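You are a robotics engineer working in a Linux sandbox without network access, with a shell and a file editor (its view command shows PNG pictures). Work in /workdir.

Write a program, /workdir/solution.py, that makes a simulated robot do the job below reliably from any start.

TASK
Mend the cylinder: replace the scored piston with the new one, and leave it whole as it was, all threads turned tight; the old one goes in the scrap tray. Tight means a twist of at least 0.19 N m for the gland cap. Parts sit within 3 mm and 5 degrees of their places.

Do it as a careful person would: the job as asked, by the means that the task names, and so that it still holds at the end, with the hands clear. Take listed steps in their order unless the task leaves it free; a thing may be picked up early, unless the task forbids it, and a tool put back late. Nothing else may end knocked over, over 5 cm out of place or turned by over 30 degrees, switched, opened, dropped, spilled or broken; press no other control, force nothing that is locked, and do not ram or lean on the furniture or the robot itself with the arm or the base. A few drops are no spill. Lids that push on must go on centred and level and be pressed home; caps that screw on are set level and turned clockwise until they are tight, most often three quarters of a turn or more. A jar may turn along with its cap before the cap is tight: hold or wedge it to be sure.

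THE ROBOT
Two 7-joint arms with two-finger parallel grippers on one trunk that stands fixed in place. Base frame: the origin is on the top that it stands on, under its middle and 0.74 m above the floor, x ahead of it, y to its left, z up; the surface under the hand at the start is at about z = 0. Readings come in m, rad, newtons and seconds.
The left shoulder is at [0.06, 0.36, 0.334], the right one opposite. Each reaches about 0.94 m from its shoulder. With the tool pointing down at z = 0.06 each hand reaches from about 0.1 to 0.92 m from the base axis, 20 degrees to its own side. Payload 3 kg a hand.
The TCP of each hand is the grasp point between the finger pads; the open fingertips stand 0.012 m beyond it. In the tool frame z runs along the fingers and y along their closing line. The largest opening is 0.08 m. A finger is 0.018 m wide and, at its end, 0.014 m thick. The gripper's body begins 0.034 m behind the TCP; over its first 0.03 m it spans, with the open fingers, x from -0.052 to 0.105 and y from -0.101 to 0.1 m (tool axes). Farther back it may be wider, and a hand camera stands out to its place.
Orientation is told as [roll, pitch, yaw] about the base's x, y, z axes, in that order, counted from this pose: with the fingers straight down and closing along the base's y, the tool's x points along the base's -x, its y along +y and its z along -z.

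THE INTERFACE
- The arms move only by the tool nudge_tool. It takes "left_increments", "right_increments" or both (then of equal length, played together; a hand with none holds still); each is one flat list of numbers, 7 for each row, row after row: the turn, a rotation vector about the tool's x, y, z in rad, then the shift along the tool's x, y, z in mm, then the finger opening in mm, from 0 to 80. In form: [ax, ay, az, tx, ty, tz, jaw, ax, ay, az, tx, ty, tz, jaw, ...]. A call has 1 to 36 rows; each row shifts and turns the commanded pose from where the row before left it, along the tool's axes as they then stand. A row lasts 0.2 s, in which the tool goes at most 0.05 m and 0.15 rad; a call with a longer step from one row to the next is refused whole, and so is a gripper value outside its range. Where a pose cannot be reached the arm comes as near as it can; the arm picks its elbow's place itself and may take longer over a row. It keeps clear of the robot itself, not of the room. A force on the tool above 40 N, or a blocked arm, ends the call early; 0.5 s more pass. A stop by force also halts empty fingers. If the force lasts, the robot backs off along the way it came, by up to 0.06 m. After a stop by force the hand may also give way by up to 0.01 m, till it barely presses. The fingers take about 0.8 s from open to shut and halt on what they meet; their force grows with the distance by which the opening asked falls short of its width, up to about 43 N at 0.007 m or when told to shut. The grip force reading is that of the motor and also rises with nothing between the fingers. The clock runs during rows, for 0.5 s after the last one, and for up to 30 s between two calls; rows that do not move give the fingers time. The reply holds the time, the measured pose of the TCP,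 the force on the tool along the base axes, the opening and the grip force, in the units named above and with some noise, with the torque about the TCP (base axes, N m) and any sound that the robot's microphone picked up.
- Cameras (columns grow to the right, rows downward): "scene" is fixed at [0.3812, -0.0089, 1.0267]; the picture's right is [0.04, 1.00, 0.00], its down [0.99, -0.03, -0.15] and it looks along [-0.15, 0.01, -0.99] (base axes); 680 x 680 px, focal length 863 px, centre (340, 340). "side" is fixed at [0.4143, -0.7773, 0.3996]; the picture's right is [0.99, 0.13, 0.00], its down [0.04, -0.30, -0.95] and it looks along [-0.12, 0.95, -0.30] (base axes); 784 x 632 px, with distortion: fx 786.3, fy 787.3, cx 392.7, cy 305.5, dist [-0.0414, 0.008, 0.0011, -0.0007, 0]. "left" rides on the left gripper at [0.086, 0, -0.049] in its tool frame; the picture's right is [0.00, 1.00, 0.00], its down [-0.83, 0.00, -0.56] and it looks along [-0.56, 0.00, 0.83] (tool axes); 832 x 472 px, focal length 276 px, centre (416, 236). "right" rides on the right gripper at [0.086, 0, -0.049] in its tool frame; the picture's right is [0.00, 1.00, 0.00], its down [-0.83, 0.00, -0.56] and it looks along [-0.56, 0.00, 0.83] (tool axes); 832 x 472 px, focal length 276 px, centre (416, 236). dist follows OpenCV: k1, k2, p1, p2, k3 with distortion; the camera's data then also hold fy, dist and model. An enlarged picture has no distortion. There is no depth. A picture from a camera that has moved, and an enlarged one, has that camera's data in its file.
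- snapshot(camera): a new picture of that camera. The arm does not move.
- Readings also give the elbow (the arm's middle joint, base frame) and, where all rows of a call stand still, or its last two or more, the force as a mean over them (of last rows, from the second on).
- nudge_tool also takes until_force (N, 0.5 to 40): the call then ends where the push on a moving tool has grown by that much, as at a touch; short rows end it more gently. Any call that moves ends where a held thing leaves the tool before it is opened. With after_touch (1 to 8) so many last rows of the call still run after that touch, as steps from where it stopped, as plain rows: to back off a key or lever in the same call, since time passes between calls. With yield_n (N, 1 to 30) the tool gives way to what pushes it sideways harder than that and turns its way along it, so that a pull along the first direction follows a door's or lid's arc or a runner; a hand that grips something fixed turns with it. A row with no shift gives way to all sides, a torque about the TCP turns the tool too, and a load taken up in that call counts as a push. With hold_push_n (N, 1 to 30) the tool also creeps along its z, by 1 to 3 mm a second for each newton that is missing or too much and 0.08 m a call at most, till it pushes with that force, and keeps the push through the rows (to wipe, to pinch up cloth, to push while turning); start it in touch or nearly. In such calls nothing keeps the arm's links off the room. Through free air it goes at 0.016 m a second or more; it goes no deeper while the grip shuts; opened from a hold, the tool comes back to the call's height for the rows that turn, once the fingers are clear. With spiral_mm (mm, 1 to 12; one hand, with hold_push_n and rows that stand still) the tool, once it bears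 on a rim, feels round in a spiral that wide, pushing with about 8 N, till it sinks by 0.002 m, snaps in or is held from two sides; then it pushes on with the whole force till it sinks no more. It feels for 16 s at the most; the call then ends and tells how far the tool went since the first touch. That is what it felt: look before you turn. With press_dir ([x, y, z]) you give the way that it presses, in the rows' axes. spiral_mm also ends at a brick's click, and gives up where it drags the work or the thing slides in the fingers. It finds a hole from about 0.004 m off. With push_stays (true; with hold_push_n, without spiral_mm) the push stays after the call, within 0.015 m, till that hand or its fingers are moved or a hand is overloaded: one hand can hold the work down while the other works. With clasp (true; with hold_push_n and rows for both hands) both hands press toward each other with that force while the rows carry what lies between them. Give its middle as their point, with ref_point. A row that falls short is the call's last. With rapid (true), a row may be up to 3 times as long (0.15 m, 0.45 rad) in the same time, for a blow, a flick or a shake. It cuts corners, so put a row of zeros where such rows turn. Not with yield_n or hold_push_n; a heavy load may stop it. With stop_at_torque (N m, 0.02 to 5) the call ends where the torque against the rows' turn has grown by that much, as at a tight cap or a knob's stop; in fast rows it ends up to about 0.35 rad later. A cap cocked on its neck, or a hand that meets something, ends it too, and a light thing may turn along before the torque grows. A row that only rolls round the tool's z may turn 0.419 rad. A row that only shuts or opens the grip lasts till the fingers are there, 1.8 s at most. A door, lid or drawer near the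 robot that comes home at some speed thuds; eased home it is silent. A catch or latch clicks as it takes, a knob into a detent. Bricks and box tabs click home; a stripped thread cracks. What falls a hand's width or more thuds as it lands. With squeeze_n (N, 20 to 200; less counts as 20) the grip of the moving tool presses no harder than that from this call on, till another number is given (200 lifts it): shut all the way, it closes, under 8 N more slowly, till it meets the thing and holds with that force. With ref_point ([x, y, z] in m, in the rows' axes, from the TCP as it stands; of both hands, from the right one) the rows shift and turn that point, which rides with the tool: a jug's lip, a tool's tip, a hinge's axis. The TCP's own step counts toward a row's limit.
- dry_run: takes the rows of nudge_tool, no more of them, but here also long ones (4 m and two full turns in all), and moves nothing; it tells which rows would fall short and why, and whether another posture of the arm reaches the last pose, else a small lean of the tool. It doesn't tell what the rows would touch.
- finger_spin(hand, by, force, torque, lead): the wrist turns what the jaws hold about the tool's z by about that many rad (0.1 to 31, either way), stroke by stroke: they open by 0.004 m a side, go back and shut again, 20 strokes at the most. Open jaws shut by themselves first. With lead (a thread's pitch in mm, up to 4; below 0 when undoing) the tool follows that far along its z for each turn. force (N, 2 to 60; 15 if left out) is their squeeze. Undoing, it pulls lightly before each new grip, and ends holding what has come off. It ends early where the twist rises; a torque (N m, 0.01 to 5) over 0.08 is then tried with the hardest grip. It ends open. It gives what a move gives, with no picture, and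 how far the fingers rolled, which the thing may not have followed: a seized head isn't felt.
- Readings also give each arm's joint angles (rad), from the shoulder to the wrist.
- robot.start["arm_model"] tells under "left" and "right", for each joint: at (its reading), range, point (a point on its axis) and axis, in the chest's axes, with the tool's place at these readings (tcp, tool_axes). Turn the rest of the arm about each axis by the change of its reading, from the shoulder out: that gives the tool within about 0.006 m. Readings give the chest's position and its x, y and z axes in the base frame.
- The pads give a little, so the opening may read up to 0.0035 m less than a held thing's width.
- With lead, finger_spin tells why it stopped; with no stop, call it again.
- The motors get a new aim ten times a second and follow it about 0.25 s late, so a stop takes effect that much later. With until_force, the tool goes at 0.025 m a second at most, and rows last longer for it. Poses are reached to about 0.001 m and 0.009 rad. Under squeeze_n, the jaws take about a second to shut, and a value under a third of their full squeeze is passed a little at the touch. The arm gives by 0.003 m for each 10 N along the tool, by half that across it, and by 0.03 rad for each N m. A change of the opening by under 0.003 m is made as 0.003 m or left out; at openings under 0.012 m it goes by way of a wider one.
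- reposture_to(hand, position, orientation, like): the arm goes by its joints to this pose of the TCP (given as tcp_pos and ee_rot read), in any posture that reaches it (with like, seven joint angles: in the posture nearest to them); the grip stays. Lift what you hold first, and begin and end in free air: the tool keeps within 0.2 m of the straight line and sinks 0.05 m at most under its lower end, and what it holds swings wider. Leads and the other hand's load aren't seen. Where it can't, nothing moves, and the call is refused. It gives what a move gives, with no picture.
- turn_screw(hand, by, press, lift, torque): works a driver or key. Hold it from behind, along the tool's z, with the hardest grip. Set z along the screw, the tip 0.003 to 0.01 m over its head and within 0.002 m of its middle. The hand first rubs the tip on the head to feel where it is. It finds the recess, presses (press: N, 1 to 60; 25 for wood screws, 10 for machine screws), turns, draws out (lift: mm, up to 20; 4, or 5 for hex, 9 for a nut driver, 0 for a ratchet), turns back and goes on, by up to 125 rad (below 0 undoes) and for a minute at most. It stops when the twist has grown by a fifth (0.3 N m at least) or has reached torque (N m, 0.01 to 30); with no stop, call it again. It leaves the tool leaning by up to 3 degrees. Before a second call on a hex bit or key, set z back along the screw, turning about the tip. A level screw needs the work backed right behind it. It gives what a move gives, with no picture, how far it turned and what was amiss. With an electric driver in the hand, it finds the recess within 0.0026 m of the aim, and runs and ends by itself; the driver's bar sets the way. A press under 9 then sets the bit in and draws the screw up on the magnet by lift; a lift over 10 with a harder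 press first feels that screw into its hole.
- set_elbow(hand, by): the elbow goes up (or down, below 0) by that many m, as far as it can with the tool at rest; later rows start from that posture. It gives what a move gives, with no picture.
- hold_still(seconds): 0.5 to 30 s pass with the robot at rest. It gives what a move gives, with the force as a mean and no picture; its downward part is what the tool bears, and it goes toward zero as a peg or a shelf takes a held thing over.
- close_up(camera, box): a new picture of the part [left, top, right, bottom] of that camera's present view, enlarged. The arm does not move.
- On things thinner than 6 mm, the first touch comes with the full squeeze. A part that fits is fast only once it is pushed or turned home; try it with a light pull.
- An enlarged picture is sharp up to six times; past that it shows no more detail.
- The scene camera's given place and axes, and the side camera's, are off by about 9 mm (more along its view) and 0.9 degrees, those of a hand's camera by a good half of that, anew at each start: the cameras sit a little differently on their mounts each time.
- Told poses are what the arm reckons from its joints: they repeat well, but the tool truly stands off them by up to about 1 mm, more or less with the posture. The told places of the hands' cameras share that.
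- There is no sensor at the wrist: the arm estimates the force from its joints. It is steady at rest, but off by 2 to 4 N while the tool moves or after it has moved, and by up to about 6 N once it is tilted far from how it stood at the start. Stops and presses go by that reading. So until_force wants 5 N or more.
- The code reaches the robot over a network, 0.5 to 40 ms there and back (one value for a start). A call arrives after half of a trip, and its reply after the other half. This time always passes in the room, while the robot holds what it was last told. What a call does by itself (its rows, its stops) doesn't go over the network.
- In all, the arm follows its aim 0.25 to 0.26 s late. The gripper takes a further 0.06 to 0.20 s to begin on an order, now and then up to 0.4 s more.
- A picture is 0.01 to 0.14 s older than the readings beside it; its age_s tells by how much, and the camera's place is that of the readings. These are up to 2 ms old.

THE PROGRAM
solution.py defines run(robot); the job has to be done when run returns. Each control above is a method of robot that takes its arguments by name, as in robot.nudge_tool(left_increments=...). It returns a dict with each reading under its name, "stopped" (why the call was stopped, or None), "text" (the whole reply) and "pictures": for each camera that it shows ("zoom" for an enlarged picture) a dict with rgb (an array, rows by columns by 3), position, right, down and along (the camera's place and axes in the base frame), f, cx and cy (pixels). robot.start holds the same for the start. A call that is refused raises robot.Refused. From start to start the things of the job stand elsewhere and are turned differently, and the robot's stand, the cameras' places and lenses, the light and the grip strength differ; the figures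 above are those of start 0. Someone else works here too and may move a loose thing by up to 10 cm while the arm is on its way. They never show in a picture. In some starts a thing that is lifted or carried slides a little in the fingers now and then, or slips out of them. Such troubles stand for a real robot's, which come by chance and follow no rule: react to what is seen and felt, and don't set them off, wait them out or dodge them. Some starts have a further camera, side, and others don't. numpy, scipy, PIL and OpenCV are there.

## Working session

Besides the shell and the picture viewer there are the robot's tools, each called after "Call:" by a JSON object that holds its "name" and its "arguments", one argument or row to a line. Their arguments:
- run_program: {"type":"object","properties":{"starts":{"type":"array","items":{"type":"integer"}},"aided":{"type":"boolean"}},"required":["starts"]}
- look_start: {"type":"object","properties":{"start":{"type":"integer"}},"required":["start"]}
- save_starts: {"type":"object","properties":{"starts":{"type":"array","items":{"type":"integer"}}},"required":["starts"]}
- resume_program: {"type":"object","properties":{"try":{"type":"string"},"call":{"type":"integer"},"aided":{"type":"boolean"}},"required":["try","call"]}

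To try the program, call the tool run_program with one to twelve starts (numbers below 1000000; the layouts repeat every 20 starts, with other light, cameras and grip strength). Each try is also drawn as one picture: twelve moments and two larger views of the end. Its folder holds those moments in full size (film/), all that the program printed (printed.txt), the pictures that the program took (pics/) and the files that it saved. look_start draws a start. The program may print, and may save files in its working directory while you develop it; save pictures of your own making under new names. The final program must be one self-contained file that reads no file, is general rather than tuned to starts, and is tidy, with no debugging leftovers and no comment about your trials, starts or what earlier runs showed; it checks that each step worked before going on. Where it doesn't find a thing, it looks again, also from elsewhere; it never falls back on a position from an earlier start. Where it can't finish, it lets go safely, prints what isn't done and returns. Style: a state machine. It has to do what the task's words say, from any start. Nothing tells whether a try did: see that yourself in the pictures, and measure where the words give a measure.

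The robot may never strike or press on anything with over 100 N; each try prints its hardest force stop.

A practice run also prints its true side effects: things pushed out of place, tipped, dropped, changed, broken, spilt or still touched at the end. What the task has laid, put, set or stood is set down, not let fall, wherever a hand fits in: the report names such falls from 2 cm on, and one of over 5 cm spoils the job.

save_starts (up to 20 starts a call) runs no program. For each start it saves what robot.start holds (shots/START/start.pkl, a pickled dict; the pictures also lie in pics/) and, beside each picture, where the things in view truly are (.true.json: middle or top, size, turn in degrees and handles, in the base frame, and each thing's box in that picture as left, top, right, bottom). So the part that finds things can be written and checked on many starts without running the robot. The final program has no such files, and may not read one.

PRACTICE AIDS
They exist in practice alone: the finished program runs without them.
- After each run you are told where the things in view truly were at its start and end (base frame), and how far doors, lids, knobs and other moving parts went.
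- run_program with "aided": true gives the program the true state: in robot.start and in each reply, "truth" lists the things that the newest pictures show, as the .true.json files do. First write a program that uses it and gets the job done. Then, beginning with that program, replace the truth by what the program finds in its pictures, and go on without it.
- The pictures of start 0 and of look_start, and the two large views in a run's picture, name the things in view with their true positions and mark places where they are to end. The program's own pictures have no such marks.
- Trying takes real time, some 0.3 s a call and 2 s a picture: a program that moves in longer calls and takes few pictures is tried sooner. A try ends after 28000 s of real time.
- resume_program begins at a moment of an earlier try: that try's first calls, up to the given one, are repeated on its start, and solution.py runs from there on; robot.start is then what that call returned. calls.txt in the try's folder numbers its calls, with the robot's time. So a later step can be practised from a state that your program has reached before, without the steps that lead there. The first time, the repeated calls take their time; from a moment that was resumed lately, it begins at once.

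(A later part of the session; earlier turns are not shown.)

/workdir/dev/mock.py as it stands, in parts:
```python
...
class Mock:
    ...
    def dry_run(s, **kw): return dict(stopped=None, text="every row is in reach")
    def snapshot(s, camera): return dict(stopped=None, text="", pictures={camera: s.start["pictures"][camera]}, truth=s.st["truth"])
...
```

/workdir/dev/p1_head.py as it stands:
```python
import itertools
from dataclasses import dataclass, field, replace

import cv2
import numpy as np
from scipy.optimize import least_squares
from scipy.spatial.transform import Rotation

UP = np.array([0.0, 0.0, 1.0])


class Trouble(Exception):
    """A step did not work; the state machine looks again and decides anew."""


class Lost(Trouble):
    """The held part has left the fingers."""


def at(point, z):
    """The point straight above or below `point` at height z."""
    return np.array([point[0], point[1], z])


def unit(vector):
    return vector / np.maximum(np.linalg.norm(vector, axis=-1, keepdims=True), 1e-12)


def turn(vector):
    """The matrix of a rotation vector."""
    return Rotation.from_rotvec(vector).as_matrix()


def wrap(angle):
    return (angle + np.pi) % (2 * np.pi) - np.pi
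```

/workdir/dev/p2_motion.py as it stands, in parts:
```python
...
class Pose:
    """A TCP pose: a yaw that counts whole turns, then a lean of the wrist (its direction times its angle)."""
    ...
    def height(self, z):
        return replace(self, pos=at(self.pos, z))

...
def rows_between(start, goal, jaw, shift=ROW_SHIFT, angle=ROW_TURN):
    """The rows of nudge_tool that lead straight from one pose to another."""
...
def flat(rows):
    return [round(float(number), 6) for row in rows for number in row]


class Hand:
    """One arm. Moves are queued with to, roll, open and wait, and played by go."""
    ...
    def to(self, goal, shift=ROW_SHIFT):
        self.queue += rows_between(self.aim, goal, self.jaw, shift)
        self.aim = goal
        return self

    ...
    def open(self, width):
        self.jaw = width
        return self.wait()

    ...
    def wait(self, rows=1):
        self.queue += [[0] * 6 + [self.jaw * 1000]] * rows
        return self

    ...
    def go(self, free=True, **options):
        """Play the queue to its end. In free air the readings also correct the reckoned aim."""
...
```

```bash
cd /workdir && ls runs/009_start8 runs/009_start8/pics | head -60; tail -8 runs/009_start8/calls.txt | cut -c1-400; cat runs/009_start13/log.txt | cut -c1-260
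```

```text
runs/009_start8:
calls.txt
film
film.png
log.txt
pics
printed.txt
solution.py
v003_survey.pkl
v004_c.pkl
v006_c.pkl
v008_c.pkl
v010_c.pkl
v012_c.pkl
v024_capheld.pkl
v030_old.pkl
v033_oldheld.pkl
v034_t0.pkl
v036_t1.pkl
v040_lost.pkl

runs/009_start8/pics:
000_left.json
000_left.png
000_right.json
000_right.png
000_scene.json
000_scene.png
000_side.json
000_side.png
004_left.json
004_left.png
005_zoom.json
005_zoom.png
007_zoom.json
007_zoom.png
009_zoom.json
009_zoom.png
012_zoom.json
012_zoom.png
014_zoom.json
014_zoom.png
031_zoom.json
031_zoom.png
038_zoom.json
038_zoom.png
041_zoom.json
041_zoom.png
042_left.json
042_left.png
045_left.json
045_left.png
050_left.json
050_left.png
33 60.5 s close_up
34 60.5 s snapshot
35 62.5 s nudge_tool
36 62.5 s snapshot
37 63.2 s nudge_tool
38 65.2 s hold_still
39 69.3 s nudge_tool
40 69.3 s snapshot
1 r   t 3.4 [0.4497, -0.5996, 0.4003] [0.004, 0.0, -0.498] F [1.5, 0.4, 0.4] Tz -0.11 op 0.0801 0.0 q7 0.024  ['head pan, tilt: [0.089, 1.066]']
2 l   t 5.9 [0.3147, -0.0299, 0.3449] [0.002, 0.297, 0.005] F [-2.4, 1.9, 0.4] Tz -0.01 op 0.0801 0.0 q7 0.773  ['head pan, tilt: [0.089, 1.066]']
3 snapshot {'camera': 'left'}
4 close_up {'camera': 'left', 'box': [356, 186, 440, 270]}
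5 l   t 7.5 [0.3347, -0.0505, 0.21] [0.0, -0.002, -0.002] F [-0.8, -0.1, 1.0] Tz -0.03 op 0.0801 0.1 q7 0.991  ['head pan, tilt: [0.089, 1.066]']
6 close_up {'camera': 'left', 'box': [340, 131, 493, 285]}
7 l   t 10.2 [0.3345, -0.05, 0.2099] [0.0, -0.004, 3.138] F [-1.4, -0.1, 0.2] Tz 0.02 op 0.0801 0.1 q7 -2.157  ['head pan, tilt: [0.089, 1.066]']
8 close_up {'camera': 'left', 'box': [339, 130, 492, 284]}
9 l   t 12.3 [0.3351, -0.0503, 0.1449] [0.002, 0.0, -1.162] F [-1.4, 2.1, 0.6] Tz 0.02 op 0.0801 0.0 q7 -0.119  ['head pan, tilt: [0.089, 1.066]']
10 close_up {'camera': 'left', 'box': [306, 166, 525, 385]}
11 l   t 15.0 [0.3353, -0.0496, 0.1448] [0.002, 0.003, 1.972] F [-1.8, 1.5, -0.6] Tz -0.02 op 0.0801 0.0 q7 -3.185  ['head pan, tilt: [0.089, 1.066]']
12 close_up {'camera': 'left', 'box': [307, 166, 526, 385]}
13 l   t 16.2 [0.3349, -0.0497, 0.0897] [0.002, 0.0, 1.972] F [-0.7, 0.1, 1.2] Tz 0.01 op 0.068 0.0 q7 -3.056  ['head pan, tilt: [0.089, 1.066]']
14 l   t 17.6 [0.3352, -0.0495, 0.0898] [0.002, 0.0, 1.974] F [-1.3, 0.2, 0.6] Tz 0.04 op 0.0543 44.1 q7 -3.056  ['head pan, tilt: [0.089, 1.066]']
15 l   t 20.8 [0.3355, -0.0496, 0.0912] [0.0, 0.0, 0.787] F [-1.9, 2.2, 0.2] Tz 0.1 op 0.0543 44.8 q7 1.587  ['head pan, tilt: [0.089, 1.066]']
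16 l   t 25.8 [0.3353, -0.0496, 0.0912] [-0.002, 0.002, 1.972] F [-0.6, 1.6, 0.2] Tz -0.01 op 0.0543 44.6 q7 -3.06  ['head pan, tilt: [0.089, 1.066]']
17 l   t 29.1 [0.3358, -0.0495, 0.0923] [-0.004, 0.0, 0.789] F [-2.6, 0.7, 0.1] Tz -0.09 op 0.0543 45.1 q7 1.588  ['head pan, tilt: [0.089, 1.066]']
18 l   t 34.3 [0.3356, -0.0499, 0.0925] [0.0, 0.002, 1.977] F [-1.0, -0.2, 0.1] Tz 0.02 op 0.0543 44.7 q7 -3.07  ['head pan, tilt: [0.089, 1.066]']
19 l   t 37.5 [0.3353, -0.0498, 0.0935] [0.0, 0.0, 0.785] F [-1.9, 0.5, -1.3] Tz -0.09 op 0.0543 45.2 q7 1.585  ['head pan, tilt: [0.089, 1.066]']
20 l   t 42.9 [0.3354, -0.0498, 0.0934] [0.003, 0.002, 1.974] F [-1.3, -0.9, 0.4] Tz -0.06 op 0.0543 45.3 q7 -3.07  ['head pan, tilt: [0.089, 1.066]']
21 l   t 46.1 [0.3357, -0.0496, 0.0942] [0.001, 0.0, 0.789] F [-1.3, -1.0, -1.1] Tz 0.13 op 0.0543 45.3 q7 1.604  ['head pan, tilt: [0.089, 1.066]']
22 l  {'until_force': 10} t 47.0 [0.3356, -0.0496, 0.102] [0.002, 0.0, 0.785] F [-1.2, -1.3, -0.9] Tz -0.04 op 0.0543 45.2 q7 1.613  ['head pan, tilt: [0.089, 1.066]']
23 l   t 48.6 [0.3352, -0.0492, 0.1482] [0.002, 0.0, 0.785] F [-1.3, 0.7, -1.1] Tz 0.02 op 0.0543 45.0 q7 1.682  ['head pan, tilt: [0.089, 1.066]']
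24 close_up {'camera': 'left', 'box': [290, 246, 539, 472]}
25 dry_run every row is in reach
chosen 1.5392844 Pose(pos=array([ 0.185 , -0.0513,  0.015 ]), yaw=np.float64(0.3927), lean=array([0., 0.])) 0.02625895078393922
26 l   t 50.1 [0.1849, -0.0512, 0.148] [0.0, 0.002, 0.389] F [-0.8, -0.5, -0.8] Tz 0.01 op 0.0543 44.6 q7 1.662  ['head pan, tilt: [0.089, 1.066]']
27 l   t 51.2 [0.185, -0.0514, 0.0349] [-0.002, 0.004, 0.393] F [-0.5, 0.1, 0.1] Tz 0.02 op 0.0543 45.3 q7 1.457  ['head pan, tilt: [0.089, 1.066]']
28 l  {'until_force': 6} t 53.0 [0.1851, -0.0514, 0.0155] [-0.002, 0.002, 0.393] F [-2.3, 1.2, 1.0] Tz 0.01 op 0.0543 45.1 q7 1.433 stopped in row 5 (left hand): TOUCH ['head pan, tilt: [0.089, 1.066]']
29 l   t 57.3 [0.3356, -0.0504, 0.1505] [0.002, -0.002, -0.002] F [-1.8, -0.7, 0.8] Tz -0.05 op 0.0405 0.0 q7 0.906  ['head pan, tilt: [0.089, 1.066]']
30 close_up {'camera': 'left', 'box': [310, 161, 522, 373]}
31 l   t 59.5 [0.3355, -0.0501, 0.1039] [0.002, -0.002, 0.0] F [-1.8, 1.5, -1.6] Tz 0.01 op 0.0141 45.2 q7 0.822  ['head pan, tilt: [0.089, 1.066]']
32 l   t 61.4 [0.3349, -0.0501, 0.1852] [0.002, -0.002, 0.0] F [-2.3, -0.1, -3.9] Tz 0.07 op 0.0141 45.0 q7 0.946  ['head pan, tilt: [0.089, 1.066]']
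33 close_up {'camera': 'left', 'box': [285, 145, 547, 406]}
34 snapshot {'camera': 'left'}
35 l   t 63.5 [0.3687, 0.1702, 0.1846] [0.002, -0.002, 0.0] F [-0.3, -0.3, -1.0] Tz 0.08 op 0.0141 45.3 q7 0.796  ['head pan, tilt: [0.089, 1.066]']
36 snapshot {'camera': 'left'}
37 l   t 64.5 [0.3695, 0.1695, 0.1059] [0.002, -0.004, -0.002] F [0.1, 1.4, -0.9] Tz 0.01 op 0.0141 44.9 q7 0.593  ['head pan, tilt: [0.089, 1.066]']
38 l  {'until_force': 6} t 66.5 [0.3699, 0.1705, 0.0817] [0.002, -0.004, 0.0] F [-1.0, -0.1, 2.1] Tz -0.07 op 0.0141 44.7 q7 0.396 stopped in row 7 (left hand): TOUCH ['head pan, tilt: [0.089, 1.066]']
39 l   t 70.6 [0.3148, -0.0293, 0.3453] [0.0, 0.298, 0.004] F [-1.2, 1.1, 1.4] Tz 0.14 op 0.0801 0.0 q7 0.881  ['head pan, tilt: [0.089, 1.066]']
40 snapshot {'camera': 'left'}
41 dry_run every row is in reach
chosen 0.0 Pose(pos=array([ 0.23 , -0.202,  0.077]), yaw=np.float64(0.0), lean=array([0., 0.])) 0.03649177653751225
42 l   t 73.3 [0.2303, -0.2016, 0.1255] [0.0, -0.002, 0.0] F [-0.1, 0.1, 0.3] Tz -0.06 op 0.0801 0.0 q7 1.133  ['head pan, tilt: [0.089, 1.066]']
43 close_up {'camera': 'left', 'box': [296, 119, 533, 356]}
44 l   t 75.5 [0.2306, -0.202, 0.0766] [0.0, -0.004, 0.0] F [-1.5, 1.4, 0.4] Tz -0.04 op 0.0136 44.7 q7 1.105  ['head pan, tilt: [0.089, 1.066]']
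45 l   t 77.2 [0.2302, -0.2011, 0.1873] [0.0, -0.002, 0.0] F [-2.3, 1.8, -1.4] Tz 0.01 op 0.0136 45.3 q7 1.183  ['head pan, tilt: [0.089, 1.066]']
46 close_up {'camera': 'left', 'box': [284, 143, 543, 401]}
47 l   t 79.0 [0.3348, -0.0496, 0.1865] [0.0, -0.004, 0.0] F [-3.5, 0.1, -0.7] Tz -0.01 op 0.0136 44.9 q7 0.949  ['head pan, tilt: [0.089, 1.066]']
48 close_up {'camera': 'left', 'box': [285, 144, 545, 403]}
49 l  {'until_force': 8} t 83.5 [0.3354, -0.0501, 0.1024] [0.0, -0.004, 0.0] F [-1.6, -0.4, 1.8] Tz 0.0 op 0.0136 45.1 q7 0.801 stopped in row 18 (left hand): TOUCH ['head pan, tilt: [0.089, 1.066]']
50 l   t 85.5 [0.3353, -0.0503, 0.1502] [0.0, -0.004, 0.0] F [-2.2, -1.8, -0.7] Tz 0.05 op 0.0497 0.1 q7 0.888  ['head pan, tilt: [0.089, 1.066]']
51 close_up {'camera': 'left', 'box': [310, 162, 522, 373]}
52 dry_run every row is in reach
chosen 0.0 Pose(pos=array([ 0.185, -0.051,  0.015]), yaw=np.float64(0.0), lean=array([0., 0.])) 0.034940043992846934
53 l   t 88.1 [0.1847, -0.0513, 0.0702] [-0.002, 0.003, 0.002] F [-0.9, -0.1, 0.5] Tz -0.12 op 0.0796 0.0 q7 1.098  ['head pan, tilt: [0.089, 1.066]']
   !!! gland cap world [ 0.185 -0.051  0.013] -> [ 0.187 -0.119  0.013] rel [ 0.151 -0.001  0.137] -> [-0.002 -0.068  0.057] tilt 0 yaw -21.0
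54 close_up {'camera': 'left', 'box': [311, 164, 522, 375]}
55 dry_run every row is in reach
chosen 0.0 Pose(pos=array([ 0.187, -0.119,  0.015]), yaw=np.float64(0.0), lean=array([0., 0.])) 0.034267596252439615
56 l   t 90.3 [0.187, -0.1197, 0.0703] [-0.002, 0.003, 0.002] F [-0.5, -0.2, -0.5] Tz 0.01 op 0.0796 0.1 q7 1.122  ['head pan, tilt: [0.089, 1.066]']
57 close_up {'camera': 'left', 'box': [312, 163, 523, 374]}
58 l   t 93.1 [0.1875, -0.1185, 0.0145] [-0.003, 0.003, 0.002] F [-2.7, 1.4, -0.3] Tz -0.07 op 0.0543 44.9 q7 1.063  ['head pan, tilt: [0.089, 1.066]']
59 l   t 94.6 [0.1878, -0.1184, 0.1485] [-0.002, 0.003, 0.002] F [-0.2, 0.1, 0.4] Tz -0.06 op 0.0543 44.6 q7 1.236  ['head pan, tilt: [0.089, 1.066]']
60 l   t 96.8 [0.3351, -0.05, 0.1475] [0.002, 0.0, 0.784] F [-0.7, 0.5, -1.4] Tz -0.02 op 0.0543 44.4 q7 1.637  ['head pan, tilt: [0.089, 1.066]']
61 close_up {'camera': 'left', 'box': [291, 247, 540, 472]}
62 l  {'until_force': 8} t 99.9 [0.3351, -0.0502, 0.0931] [0.0, 0.0, 0.784] F [-0.8, 0.1, 0.3] Tz 0.0 op 0.0543 45.2 q7 1.527 stopped in row 12 (left hand): TOUCH ['head pan, tilt: [0.089, 1.066]']
63 l   t 101.5 [0.3344, -0.0498, 0.1442] [0.0, 0.0, 0.784] F [-2.4, -0.1, 1.1] Tz 0.11 op 0.0645 0.0 q7 1.635  ['head pan, tilt: [0.089, 1.066]']
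64 close_up {'camera': 'left', 'box': [305, 168, 524, 387]}
```

```bash
cd /workdir && tail -32 runs/009_start15/log.txt | cut -c1-260; python3 -c "
import pickle
s=pickle.load(open('shots/8/start.pkl','rb'))
for k,v in s['arm_model']['left'].items(): print(k,v)
print(s['chest position'], s['left_joint angles'])
"
```

```text
43 close_up {'camera': 'left', 'box': [297, 121, 534, 357]}
44 l   t 74.3 [0.4062, -0.1985, 0.0772] [-0.003, 0.003, -0.396] F [-0.4, 0.7, -0.2] Tz 0.01 op 0.0137 39.1 q7 0.367  
45 l   t 76.1 [0.4064, -0.1978, 0.1867] [-0.003, 0.003, -0.396] F [0.3, 0.0, -1.9] Tz -0.06 op 0.0137 39.4 q7 0.433  
46 close_up {'camera': 'left', 'box': [285, 143, 545, 403]}
47 l   t 77.8 [0.3352, -0.0498, 0.1874] [-0.003, 0.003, -0.396] F [-1.5, 0.5, -2.4] Tz -0.08 op 0.0137 39.1 q7 0.529  
48 close_up {'camera': 'left', 'box': [286, 143, 544, 401]}
49 l  {'until_force': 8} t 82.2 [0.3356, -0.0506, 0.103] [-0.002, 0.001, -0.394] F [-0.2, 0.1, 0.4] Tz 0.18 op 0.0137 39.5 q7 0.353 stopped in row 18 (left hand): TOUCH 
50 l   t 84.1 [0.3347, -0.0499, 0.1501] [-0.002, 0.001, -0.394] F [0.2, 1.0, -0.8] Tz 0.01 op 0.0498 0.0 q7 0.459  
51 close_up {'camera': 'left', 'box': [310, 163, 521, 375]}
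52 dry_run every row is in reach
chosen 1.9484999993751862e-05 Pose(pos=array([ 0.185, -0.051,  0.015]), yaw=np.float64(-0.3927), lean=array([0., 0.])) 0.02553516877296983
53 l   t 86.7 [0.1843, -0.0518, 0.0697] [0.0, -0.004, -0.391] F [-0.3, -0.2, 0.3] Tz 0.06 op 0.0798 0.1 q7 0.66  
   !!! gland cap world [ 0.185 -0.051  0.013] -> [0.213 0.008 0.013] rel [ 0.138 -0.058  0.137] -> [-0.004  0.066  0.057] tilt 0 yaw -24.0
54 close_up {'camera': 'left', 'box': [312, 163, 524, 375]}
   !!! gland cap world [0.213 0.008 0.013] -> [0.217 0.017 0.013] rel [-0.004  0.066  0.057] -> [-0.004  0.076  0.057] tilt 0 yaw -24.0
55 dry_run every row is in reach
   !!! gland cap world [0.217 0.017 0.013] -> [0.219 0.021 0.013] rel [-0.004  0.076  0.057] -> [-0.004  0.081  0.057] tilt 0 yaw -24.0
chosen 0.3562401688585274 Pose(pos=array([0.217, 0.017, 0.015]), yaw=np.float64(-0.7854), lean=array([0., 0.])) 0.019717163852357878
56 l   t 89.3 [0.217, 0.017, 0.07] [-0.003, -0.002, -0.784] F [-0.2, -0.2, -0.2] Tz 0.09 op 0.0798 0.1 q7 0.075  
   !!! gland cap world [0.219 0.021 0.013] -> [0.223 0.03  0.013] rel [-0.004  0.081  0.057] -> [0.005 0.014 0.057] tilt 0 yaw -24.0
57 close_up {'camera': 'left', 'box': [310, 163, 522, 374]}
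58 dry_run every row is in reach
chosen 0.6580896329799681 Pose(pos=array([0.223, 0.03 , 0.015]), yaw=np.float64(-0.7854), lean=array([0., 0.])) 0.014031839450333866
59 l   t 91.3 [0.2236, 0.0302, 0.0697] [-0.002, 0.003, -0.784] F [-0.2, -0.2, 0.1] Tz 0.06 op 0.0798 0.1 q7 0.056  
60 close_up {'camera': 'left', 'box': [308, 163, 521, 375]}
61 l   t 94.0 [0.223, 0.0294, 0.0153] [-0.002, 0.002, -0.785] F [-0.3, -0.3, -1.8] Tz 0.08 op 0.0543 39.8 q7 -0.218  
62 l   t 95.5 [0.2226, 0.0296, 0.1487] [-0.002, 0.003, -0.784] F [-1.2, 0.1, -2.1] Tz -0.07 op 0.0543 39.6 q7 0.511  
63 l   t 97.9 [0.3351, -0.0498, 0.1478] [-0.002, -0.003, 0.789] F [-0.1, 0.9, 0.2] Tz -0.03 op 0.0543 38.9 q7 1.452  
64 close_up {'camera': 'left', 'box': [291, 247, 540, 472]}
65 l  {'until_force': 8} t 101.0 [0.3352, -0.0502, 0.094] [-0.002, -0.003, 0.787] F [-1.4, 1.3, 0.8] Tz 0.13 op 0.0543 39.2 q7 1.316 stopped in row 12 (left hand): TOUCH 
66 l   t 102.6 [0.3349, -0.0494, 0.1449] [-0.002, -0.003, 0.787] F [0.0, -0.5, -1.0] Tz -0.19 op 0.0642 0.1 q7 1.456  
67 close_up {'camera': 'left', 'box': [305, 166, 524, 385]}
at [0.04625, -0.45221, 0.00419, 2.46214, 0.00157, 1.13324, 0.04765]
range [[-2.86234, 2.86234], [-1.72788, 1.72788], [-2.86234, 2.86234], [0.10472, 3.03687], [-2.86234, 2.86234], [-0.57596, 3.12414], [-3.64774, 2.07694]]
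point [[0.06, 0.36, 0.0], [0.06, 0.36, 0.0], [-0.0779, 0.3664, 0.2843], [-0.0038, 0.3626, 0.3203], [0.3783, 0.3436, 0.2317], [0.3783, 0.3436, 0.2317], [0.4661, 0.3393, 0.1246]]
axis [[0.0, 0.0, -1.0], [0.0462, 0.9989, 0.0], [0.4365, -0.0202, -0.8995], [0.05, 0.9987, 0.0019], [-0.904, 0.0445, 0.4251], [0.0494, 0.9988, 0.0005], [0.0014, -0.0006, 1.0]]
slides [False, False, False, False, False, False, False]
tcp [0.4659, 0.3394, 0.0246]
tool_axes [[-1.0, 0.0017, 0.0014], [0.0017, 1.0, 0.0005], [-0.0014, 0.0006, -1.0]]
[0.0001, 0.0002, 0.3341] [0.045, -0.452, 0.003, 2.463, 0.002, 1.133, 0.047]
```

```bash
cd /workdir && cat dev/vm.py && python3 dev/vm.py pics/m.png 3 640 cam runs/009_start{2,7,8,9,10,11,12,13,14,15,16,17}/v003_survey.pkl
```

```text
import sys, pickle, cv2, numpy as np
# vm.py out cols width key files...
out, cols, w, key = sys.argv[1], int(sys.argv[2]), int(sys.argv[3]), sys.argv[4]
ims = []
for f in sys.argv[5:]:
    v = pickle.load(open(f, "rb")); c = v.get(key) or v["cam"]
    im = c["rgb"][:, :, ::-1].copy()
    im = cv2.resize(im, (w, int(im.shape[0]*w/im.shape[1])), interpolation=cv2.INTER_AREA)
    cv2.putText(im, "/".join(f.split("/")[-2:])[:-4], (4,16), 0, 0.5, (0,255,255), 1); ims.append(im)
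rows = []
for i in range(0, len(ims), cols):
    r = ims[i:i+cols]; H = max(x.shape[0] for x in r)
    r = [np.pad(x, ((0,H-x.shape[0]),(0,0),(0,0))) for x in r] + [np.zeros((H,w,3),np.uint8)]*(cols-len(r))
    rows.append(np.hstack(r))
cv2.imwrite(out, np.vstack(rows))
```

View /workdir/pics/m.png

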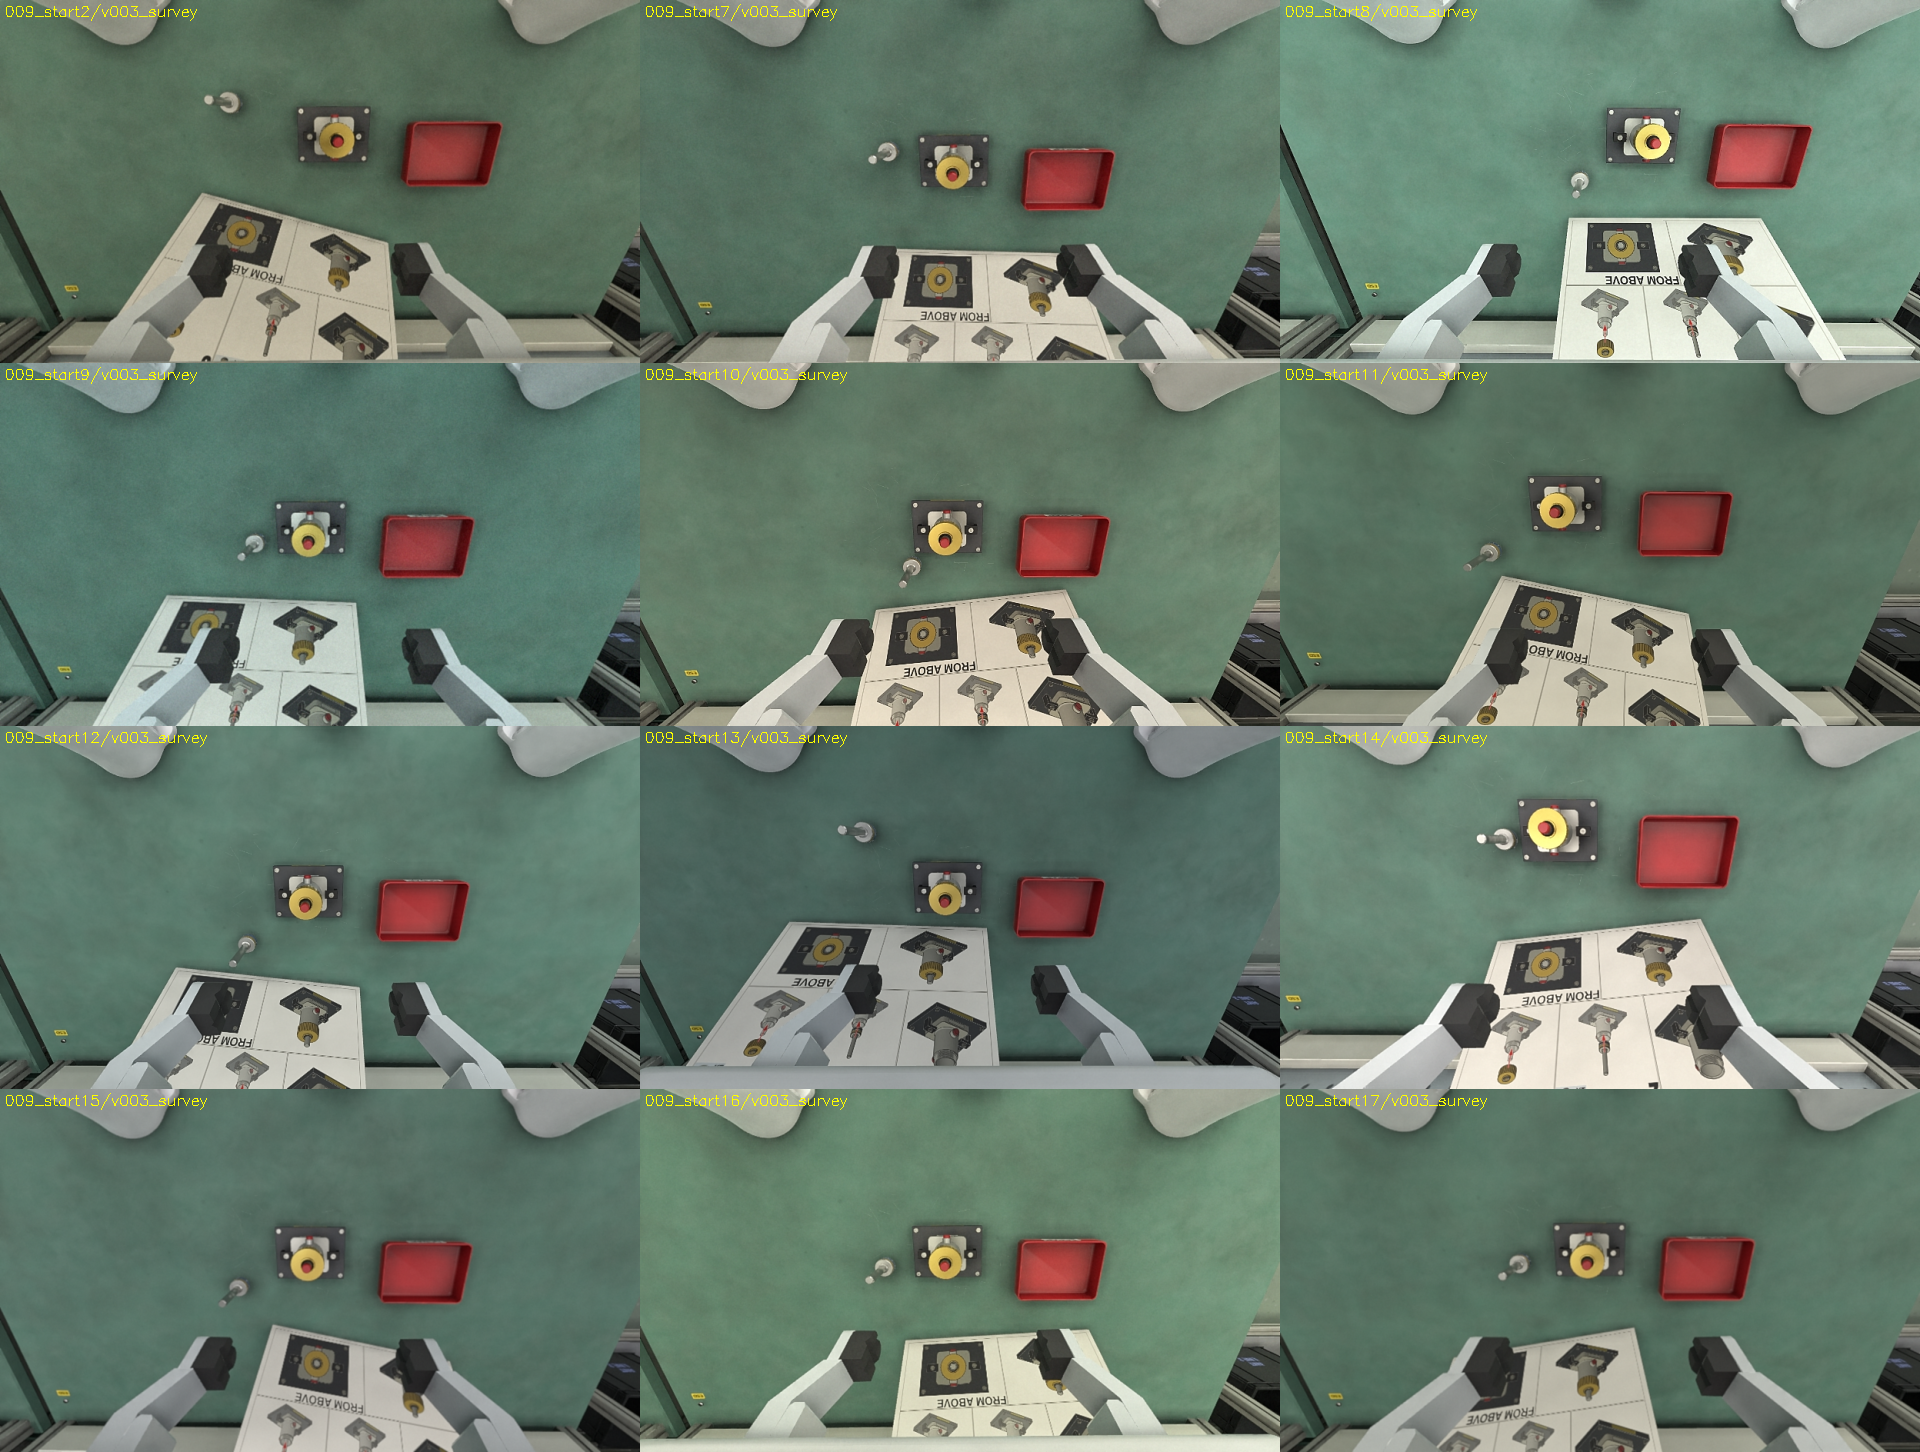

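```bash
cd /workdir && python3 dev/vm.py pics/m.png 4 480 cam runs/009_start9/v0{04,06,08,10,12}_c.pkl runs/009_start9/v*_{capheld,old,oldheld,t0,t1,survey2,new,newheld,newover,newin,cap,capon}.pkl && python3 dev/vm.py pics/m2.png 4 480 cam runs/009_start14/v0{04,06,08,10,12}_c.pkl runs/009_start14/v*_{capheld,old,oldheld,t0,t1,survey2,new,newheld,newover,newin,cap,capon}.pkl
```

```text
(no output)
```

View /workdir/pics/m.png

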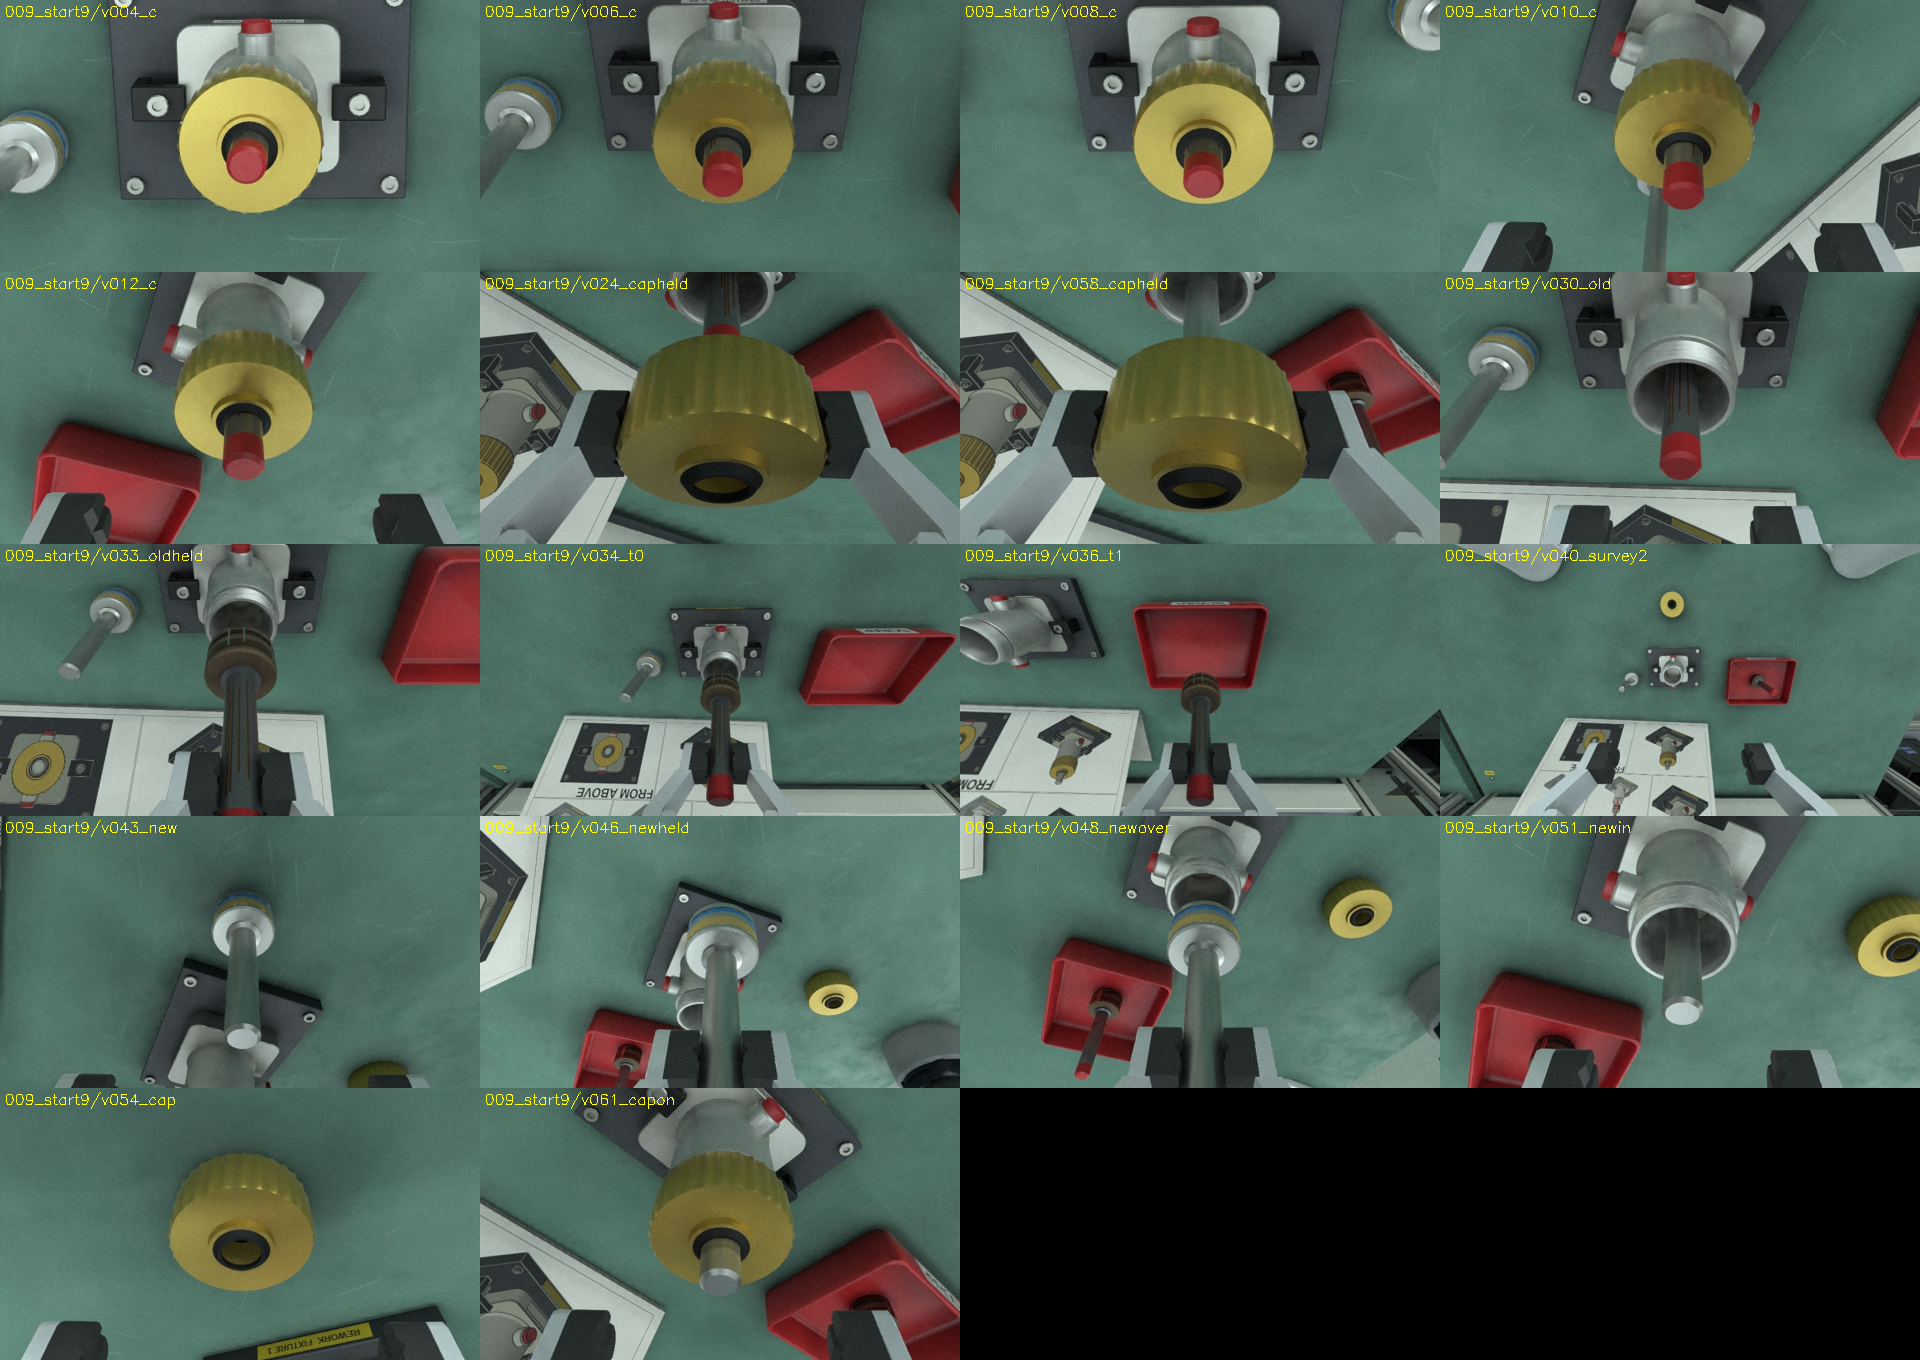

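View /workdir/pics/m2.png

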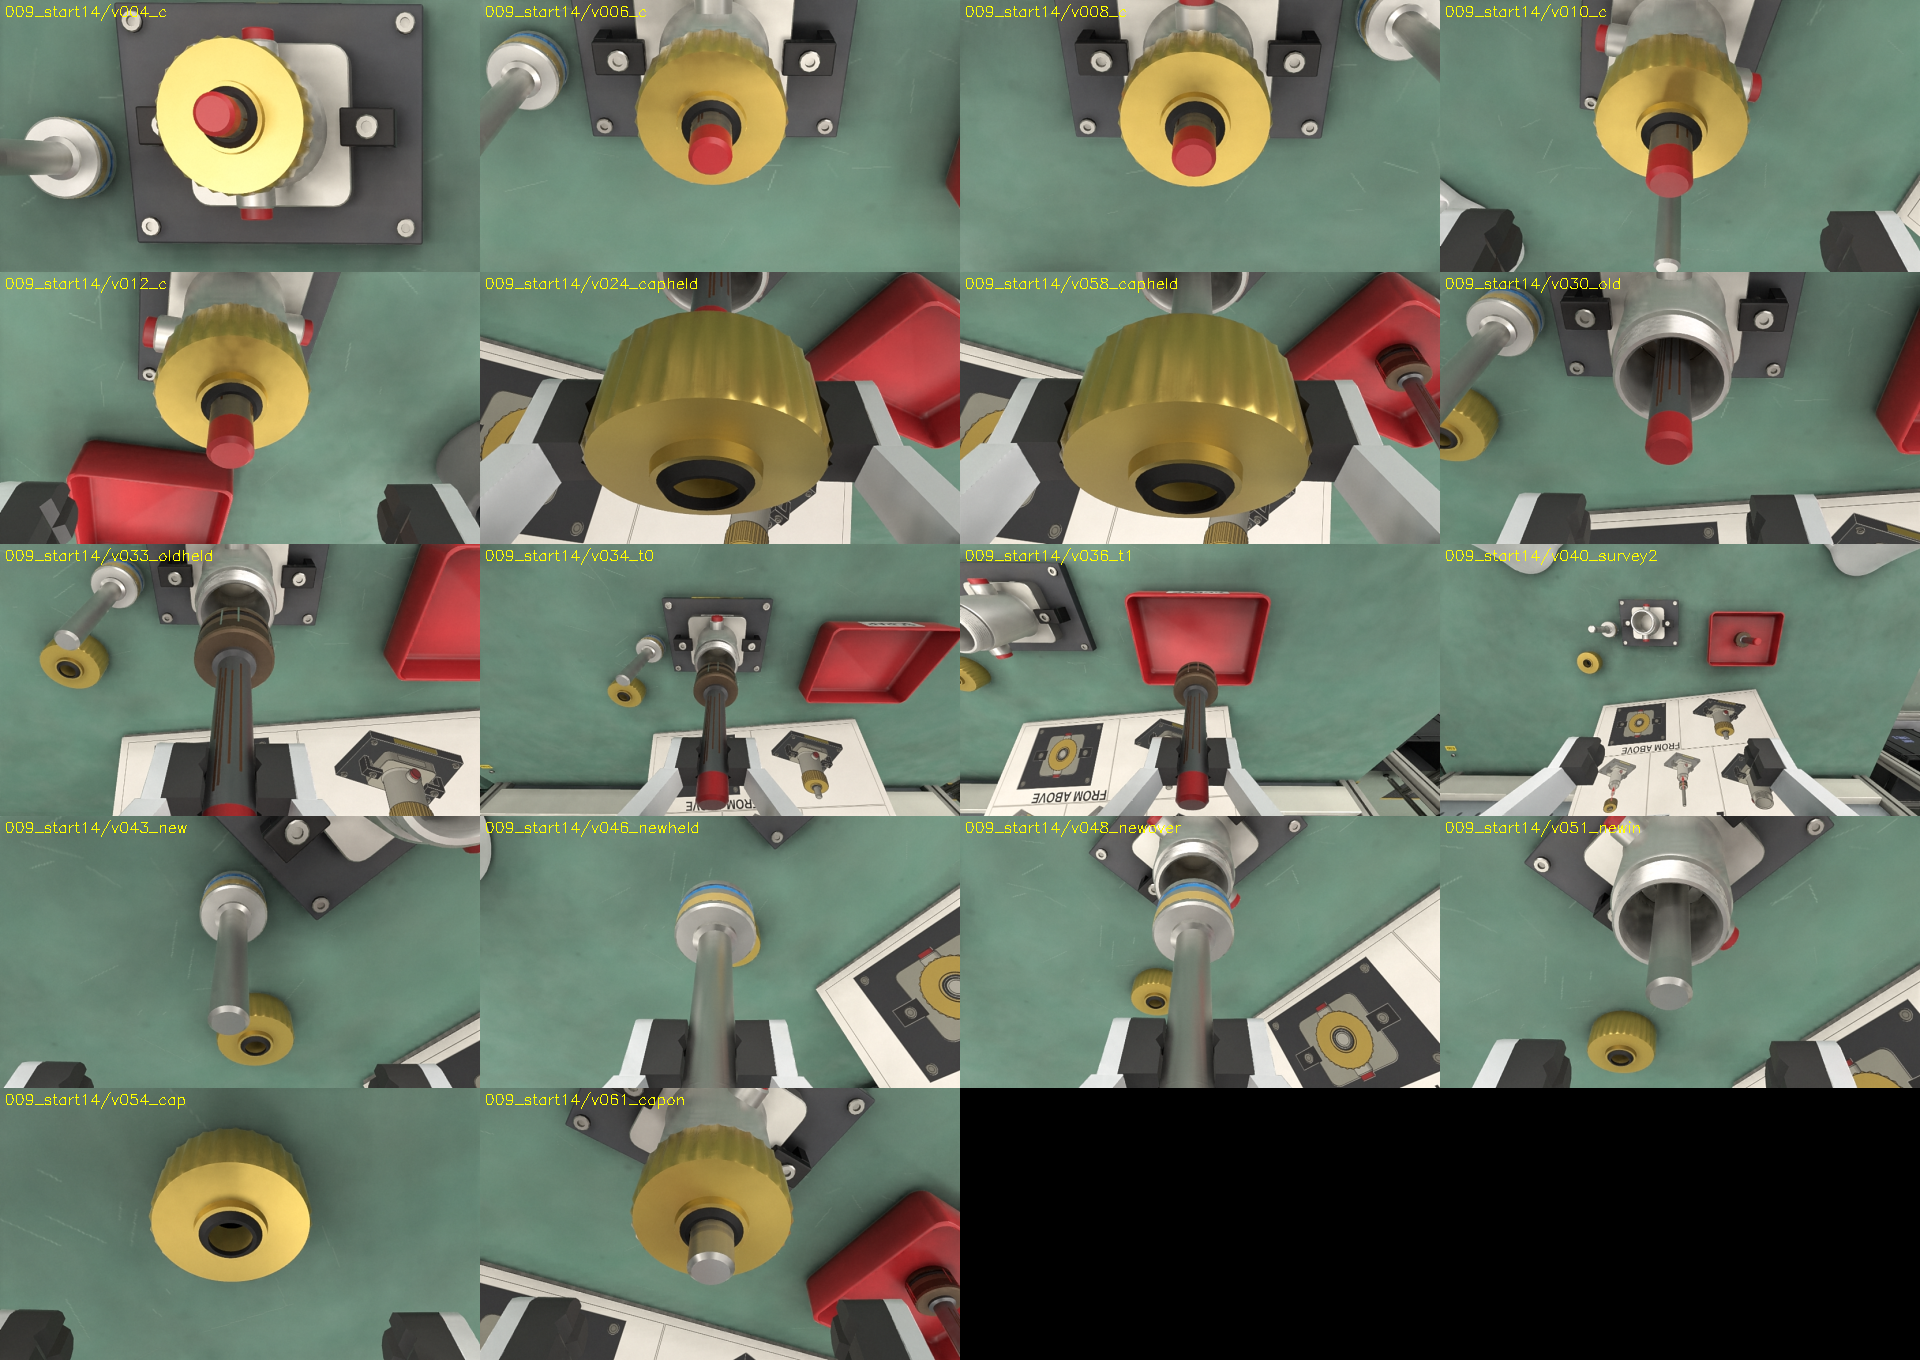

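```bash
cd /workdir && cat > dev/e7.py <<'EOF'


def run(robot):
    rd = dict(robot.start)
    L, R = Hand(robot, "left", rd), Hand(robot, "right", rd)
    R.to(R.aim.height(max(R.aim.pos[2], 0.34))).to(Pose(np.array([0.45, -0.6, 0.4]), -0.5)).go()
    L.to(L.aim.height(max(L.aim.pos[2], 0.34))).to(Pose(np.array([0.3, -0.03, 0.36]), 0.0, np.array([0.18, 0]))).wait().go()
    robot.snapshot(camera="left")
    L.to(Pose(np.array([0.285, 0.05, 0.2]))).go()
    print(rd["left_joint angles"], rd["left_elbow"])
    f = open("log.txt", "w")
    def dry(*poses):
        rows = []
        for a, b in zip((L.aim,) + poses, poses): rows += rows_between(a, b, 0.04, shift=0.3, angle=0.8)
        t = robot.dry_run(left_increments=flat(rows))["text"]
        print(poses[-1], t, file=f, flush=True)
        return t
    print(dry(Pose(np.array([0.32, 0.27, 0.2])), Pose(np.array([0.32, 0.27, 0.08]))))
    for z, yaw in ((0.08, 0.0), (0.08, -1.57), (0.015, 0.0)):
        print("z", z, "yaw", yaw, " y = -0.35 .. 0.35 step 0.05")
        for x in np.arange(0.12, 0.46, 0.04):
            print(f"{x:.2f}", "".join("o" if "every row" in dry(Pose(np.array([x, y, 0.2]), yaw), Pose(np.array([x, y, z]), yaw)) else "." for y in np.arange(-0.35, 0.36, 0.05)))
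EOF
cat dev/p1_head.py dev/p2_motion.py dev/p3_room.py dev/e7.py > solution.py; python3 - <<'EOF'
import json,glob
for n in range(20):
    t={x['name']+('c' if 'centre' in x else 't'):x for f in glob.glob(f'/workdir/shots/{n}/pics/*.true.json') for x in json.load(open(f))['things']}
    g=lambda k:(t[k].get('centre') or t[k].get('top'))[:2] if k in t else None
    print(n,g('gland capc'),g('new pistonc'),g('scrap trayt'),g('leafletc'),t['leafletc']['yaw'], t['leafletc'].get('size'))
EOF
```

```text
0 [0.285, 0.0] [0.381, -0.172] [0.32, 0.22] [0.601, -0.064] -71.0 [0.42, 0.193, 0.265]
1 [0.335, 0.0] [0.256, -0.097] [0.37, 0.22] [0.623, -0.053] -101.0 [0.42, 0.193, 0.265]
2 [0.285, 0.0] [0.226, -0.187] [0.32, 0.22] [0.557, -0.1] -107.0 [0.42, 0.193, 0.265]
3 [0.335, -0.05] [0.276, -0.196] [0.37, 0.17] [0.594, -0.018] -75.0 [0.42, 0.193, 0.265]
4 [0.285, -0.1] [0.174, -0.254] [0.32, 0.12] [0.555, -0.104] -77.0 [0.42, 0.193, 0.265]
5 [0.235, -0.1] [0.34, -0.274] [0.27, 0.12] [0.54, -0.179] -99.0 [0.42, 0.193, 0.265]
6 [0.285, 0.0] [0.286, -0.237] [0.32, 0.22] [0.6, 0.05] -106.0 [0.42, 0.193, 0.265]
7 [0.335, -0.05] [0.313, -0.177] [0.37, 0.17] [0.644, 0.017] -92.0 [0.42, 0.193, 0.265]
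8 [0.285, 0.05] [0.373, -0.07] [0.32, 0.27] [0.556, 0.114] -90.0 [0.42, 0.193, 0.265]
9 [0.335, -0.05] [0.363, -0.161] [0.37, 0.17] [0.593, -0.168] -93.0 [0.42, 0.193, 0.265]
10 [0.335, -0.05] [0.415, -0.124] [0.37, 0.17] [0.594, 0.007] -83.0 [0.42, 0.193, 0.265]
11 [0.285, -0.1] [0.38, -0.256] [0.32, 0.12] [0.576, -0.061] -103.0 [0.42, 0.193, 0.265]
12 [0.335, -0.05] [0.446, -0.182] [0.37, 0.17] [0.631, -0.156] -97.0 [0.42, 0.193, 0.265]
13 [0.335, -0.05] [0.23, -0.202] [0.37, 0.17] [0.513, -0.179] -92.0 [0.42, 0.193, 0.265]
14 [0.235, -0.1] [0.249, -0.195] [0.27, 0.12] [0.521, -0.02] -83.0 [0.42, 0.193, 0.265]
15 [0.335, -0.05] [0.406, -0.198] [0.37, 0.17] [0.639, 0.047] -103.0 [0.42, 0.193, 0.265]
16 [0.335, -0.05] [0.364, -0.177] [0.37, 0.17] [0.626, 0.064] -87.0 [0.42, 0.193, 0.265]
17 [0.335, -0.05] [0.36, -0.187] [0.37, 0.17] [0.643, -0.144] -79.0 [0.42, 0.193, 0.265]
18 [0.335, 0.0] [0.449, -0.025] [0.37, 0.22] [0.609, -0.077] -87.0 [0.42, 0.193, 0.265]
19 [0.335, 0.0] [0.313, -0.15] [0.37, 0.22] [0.605, 0.057] -82.0 [0.42, 0.193, 0.265]
```

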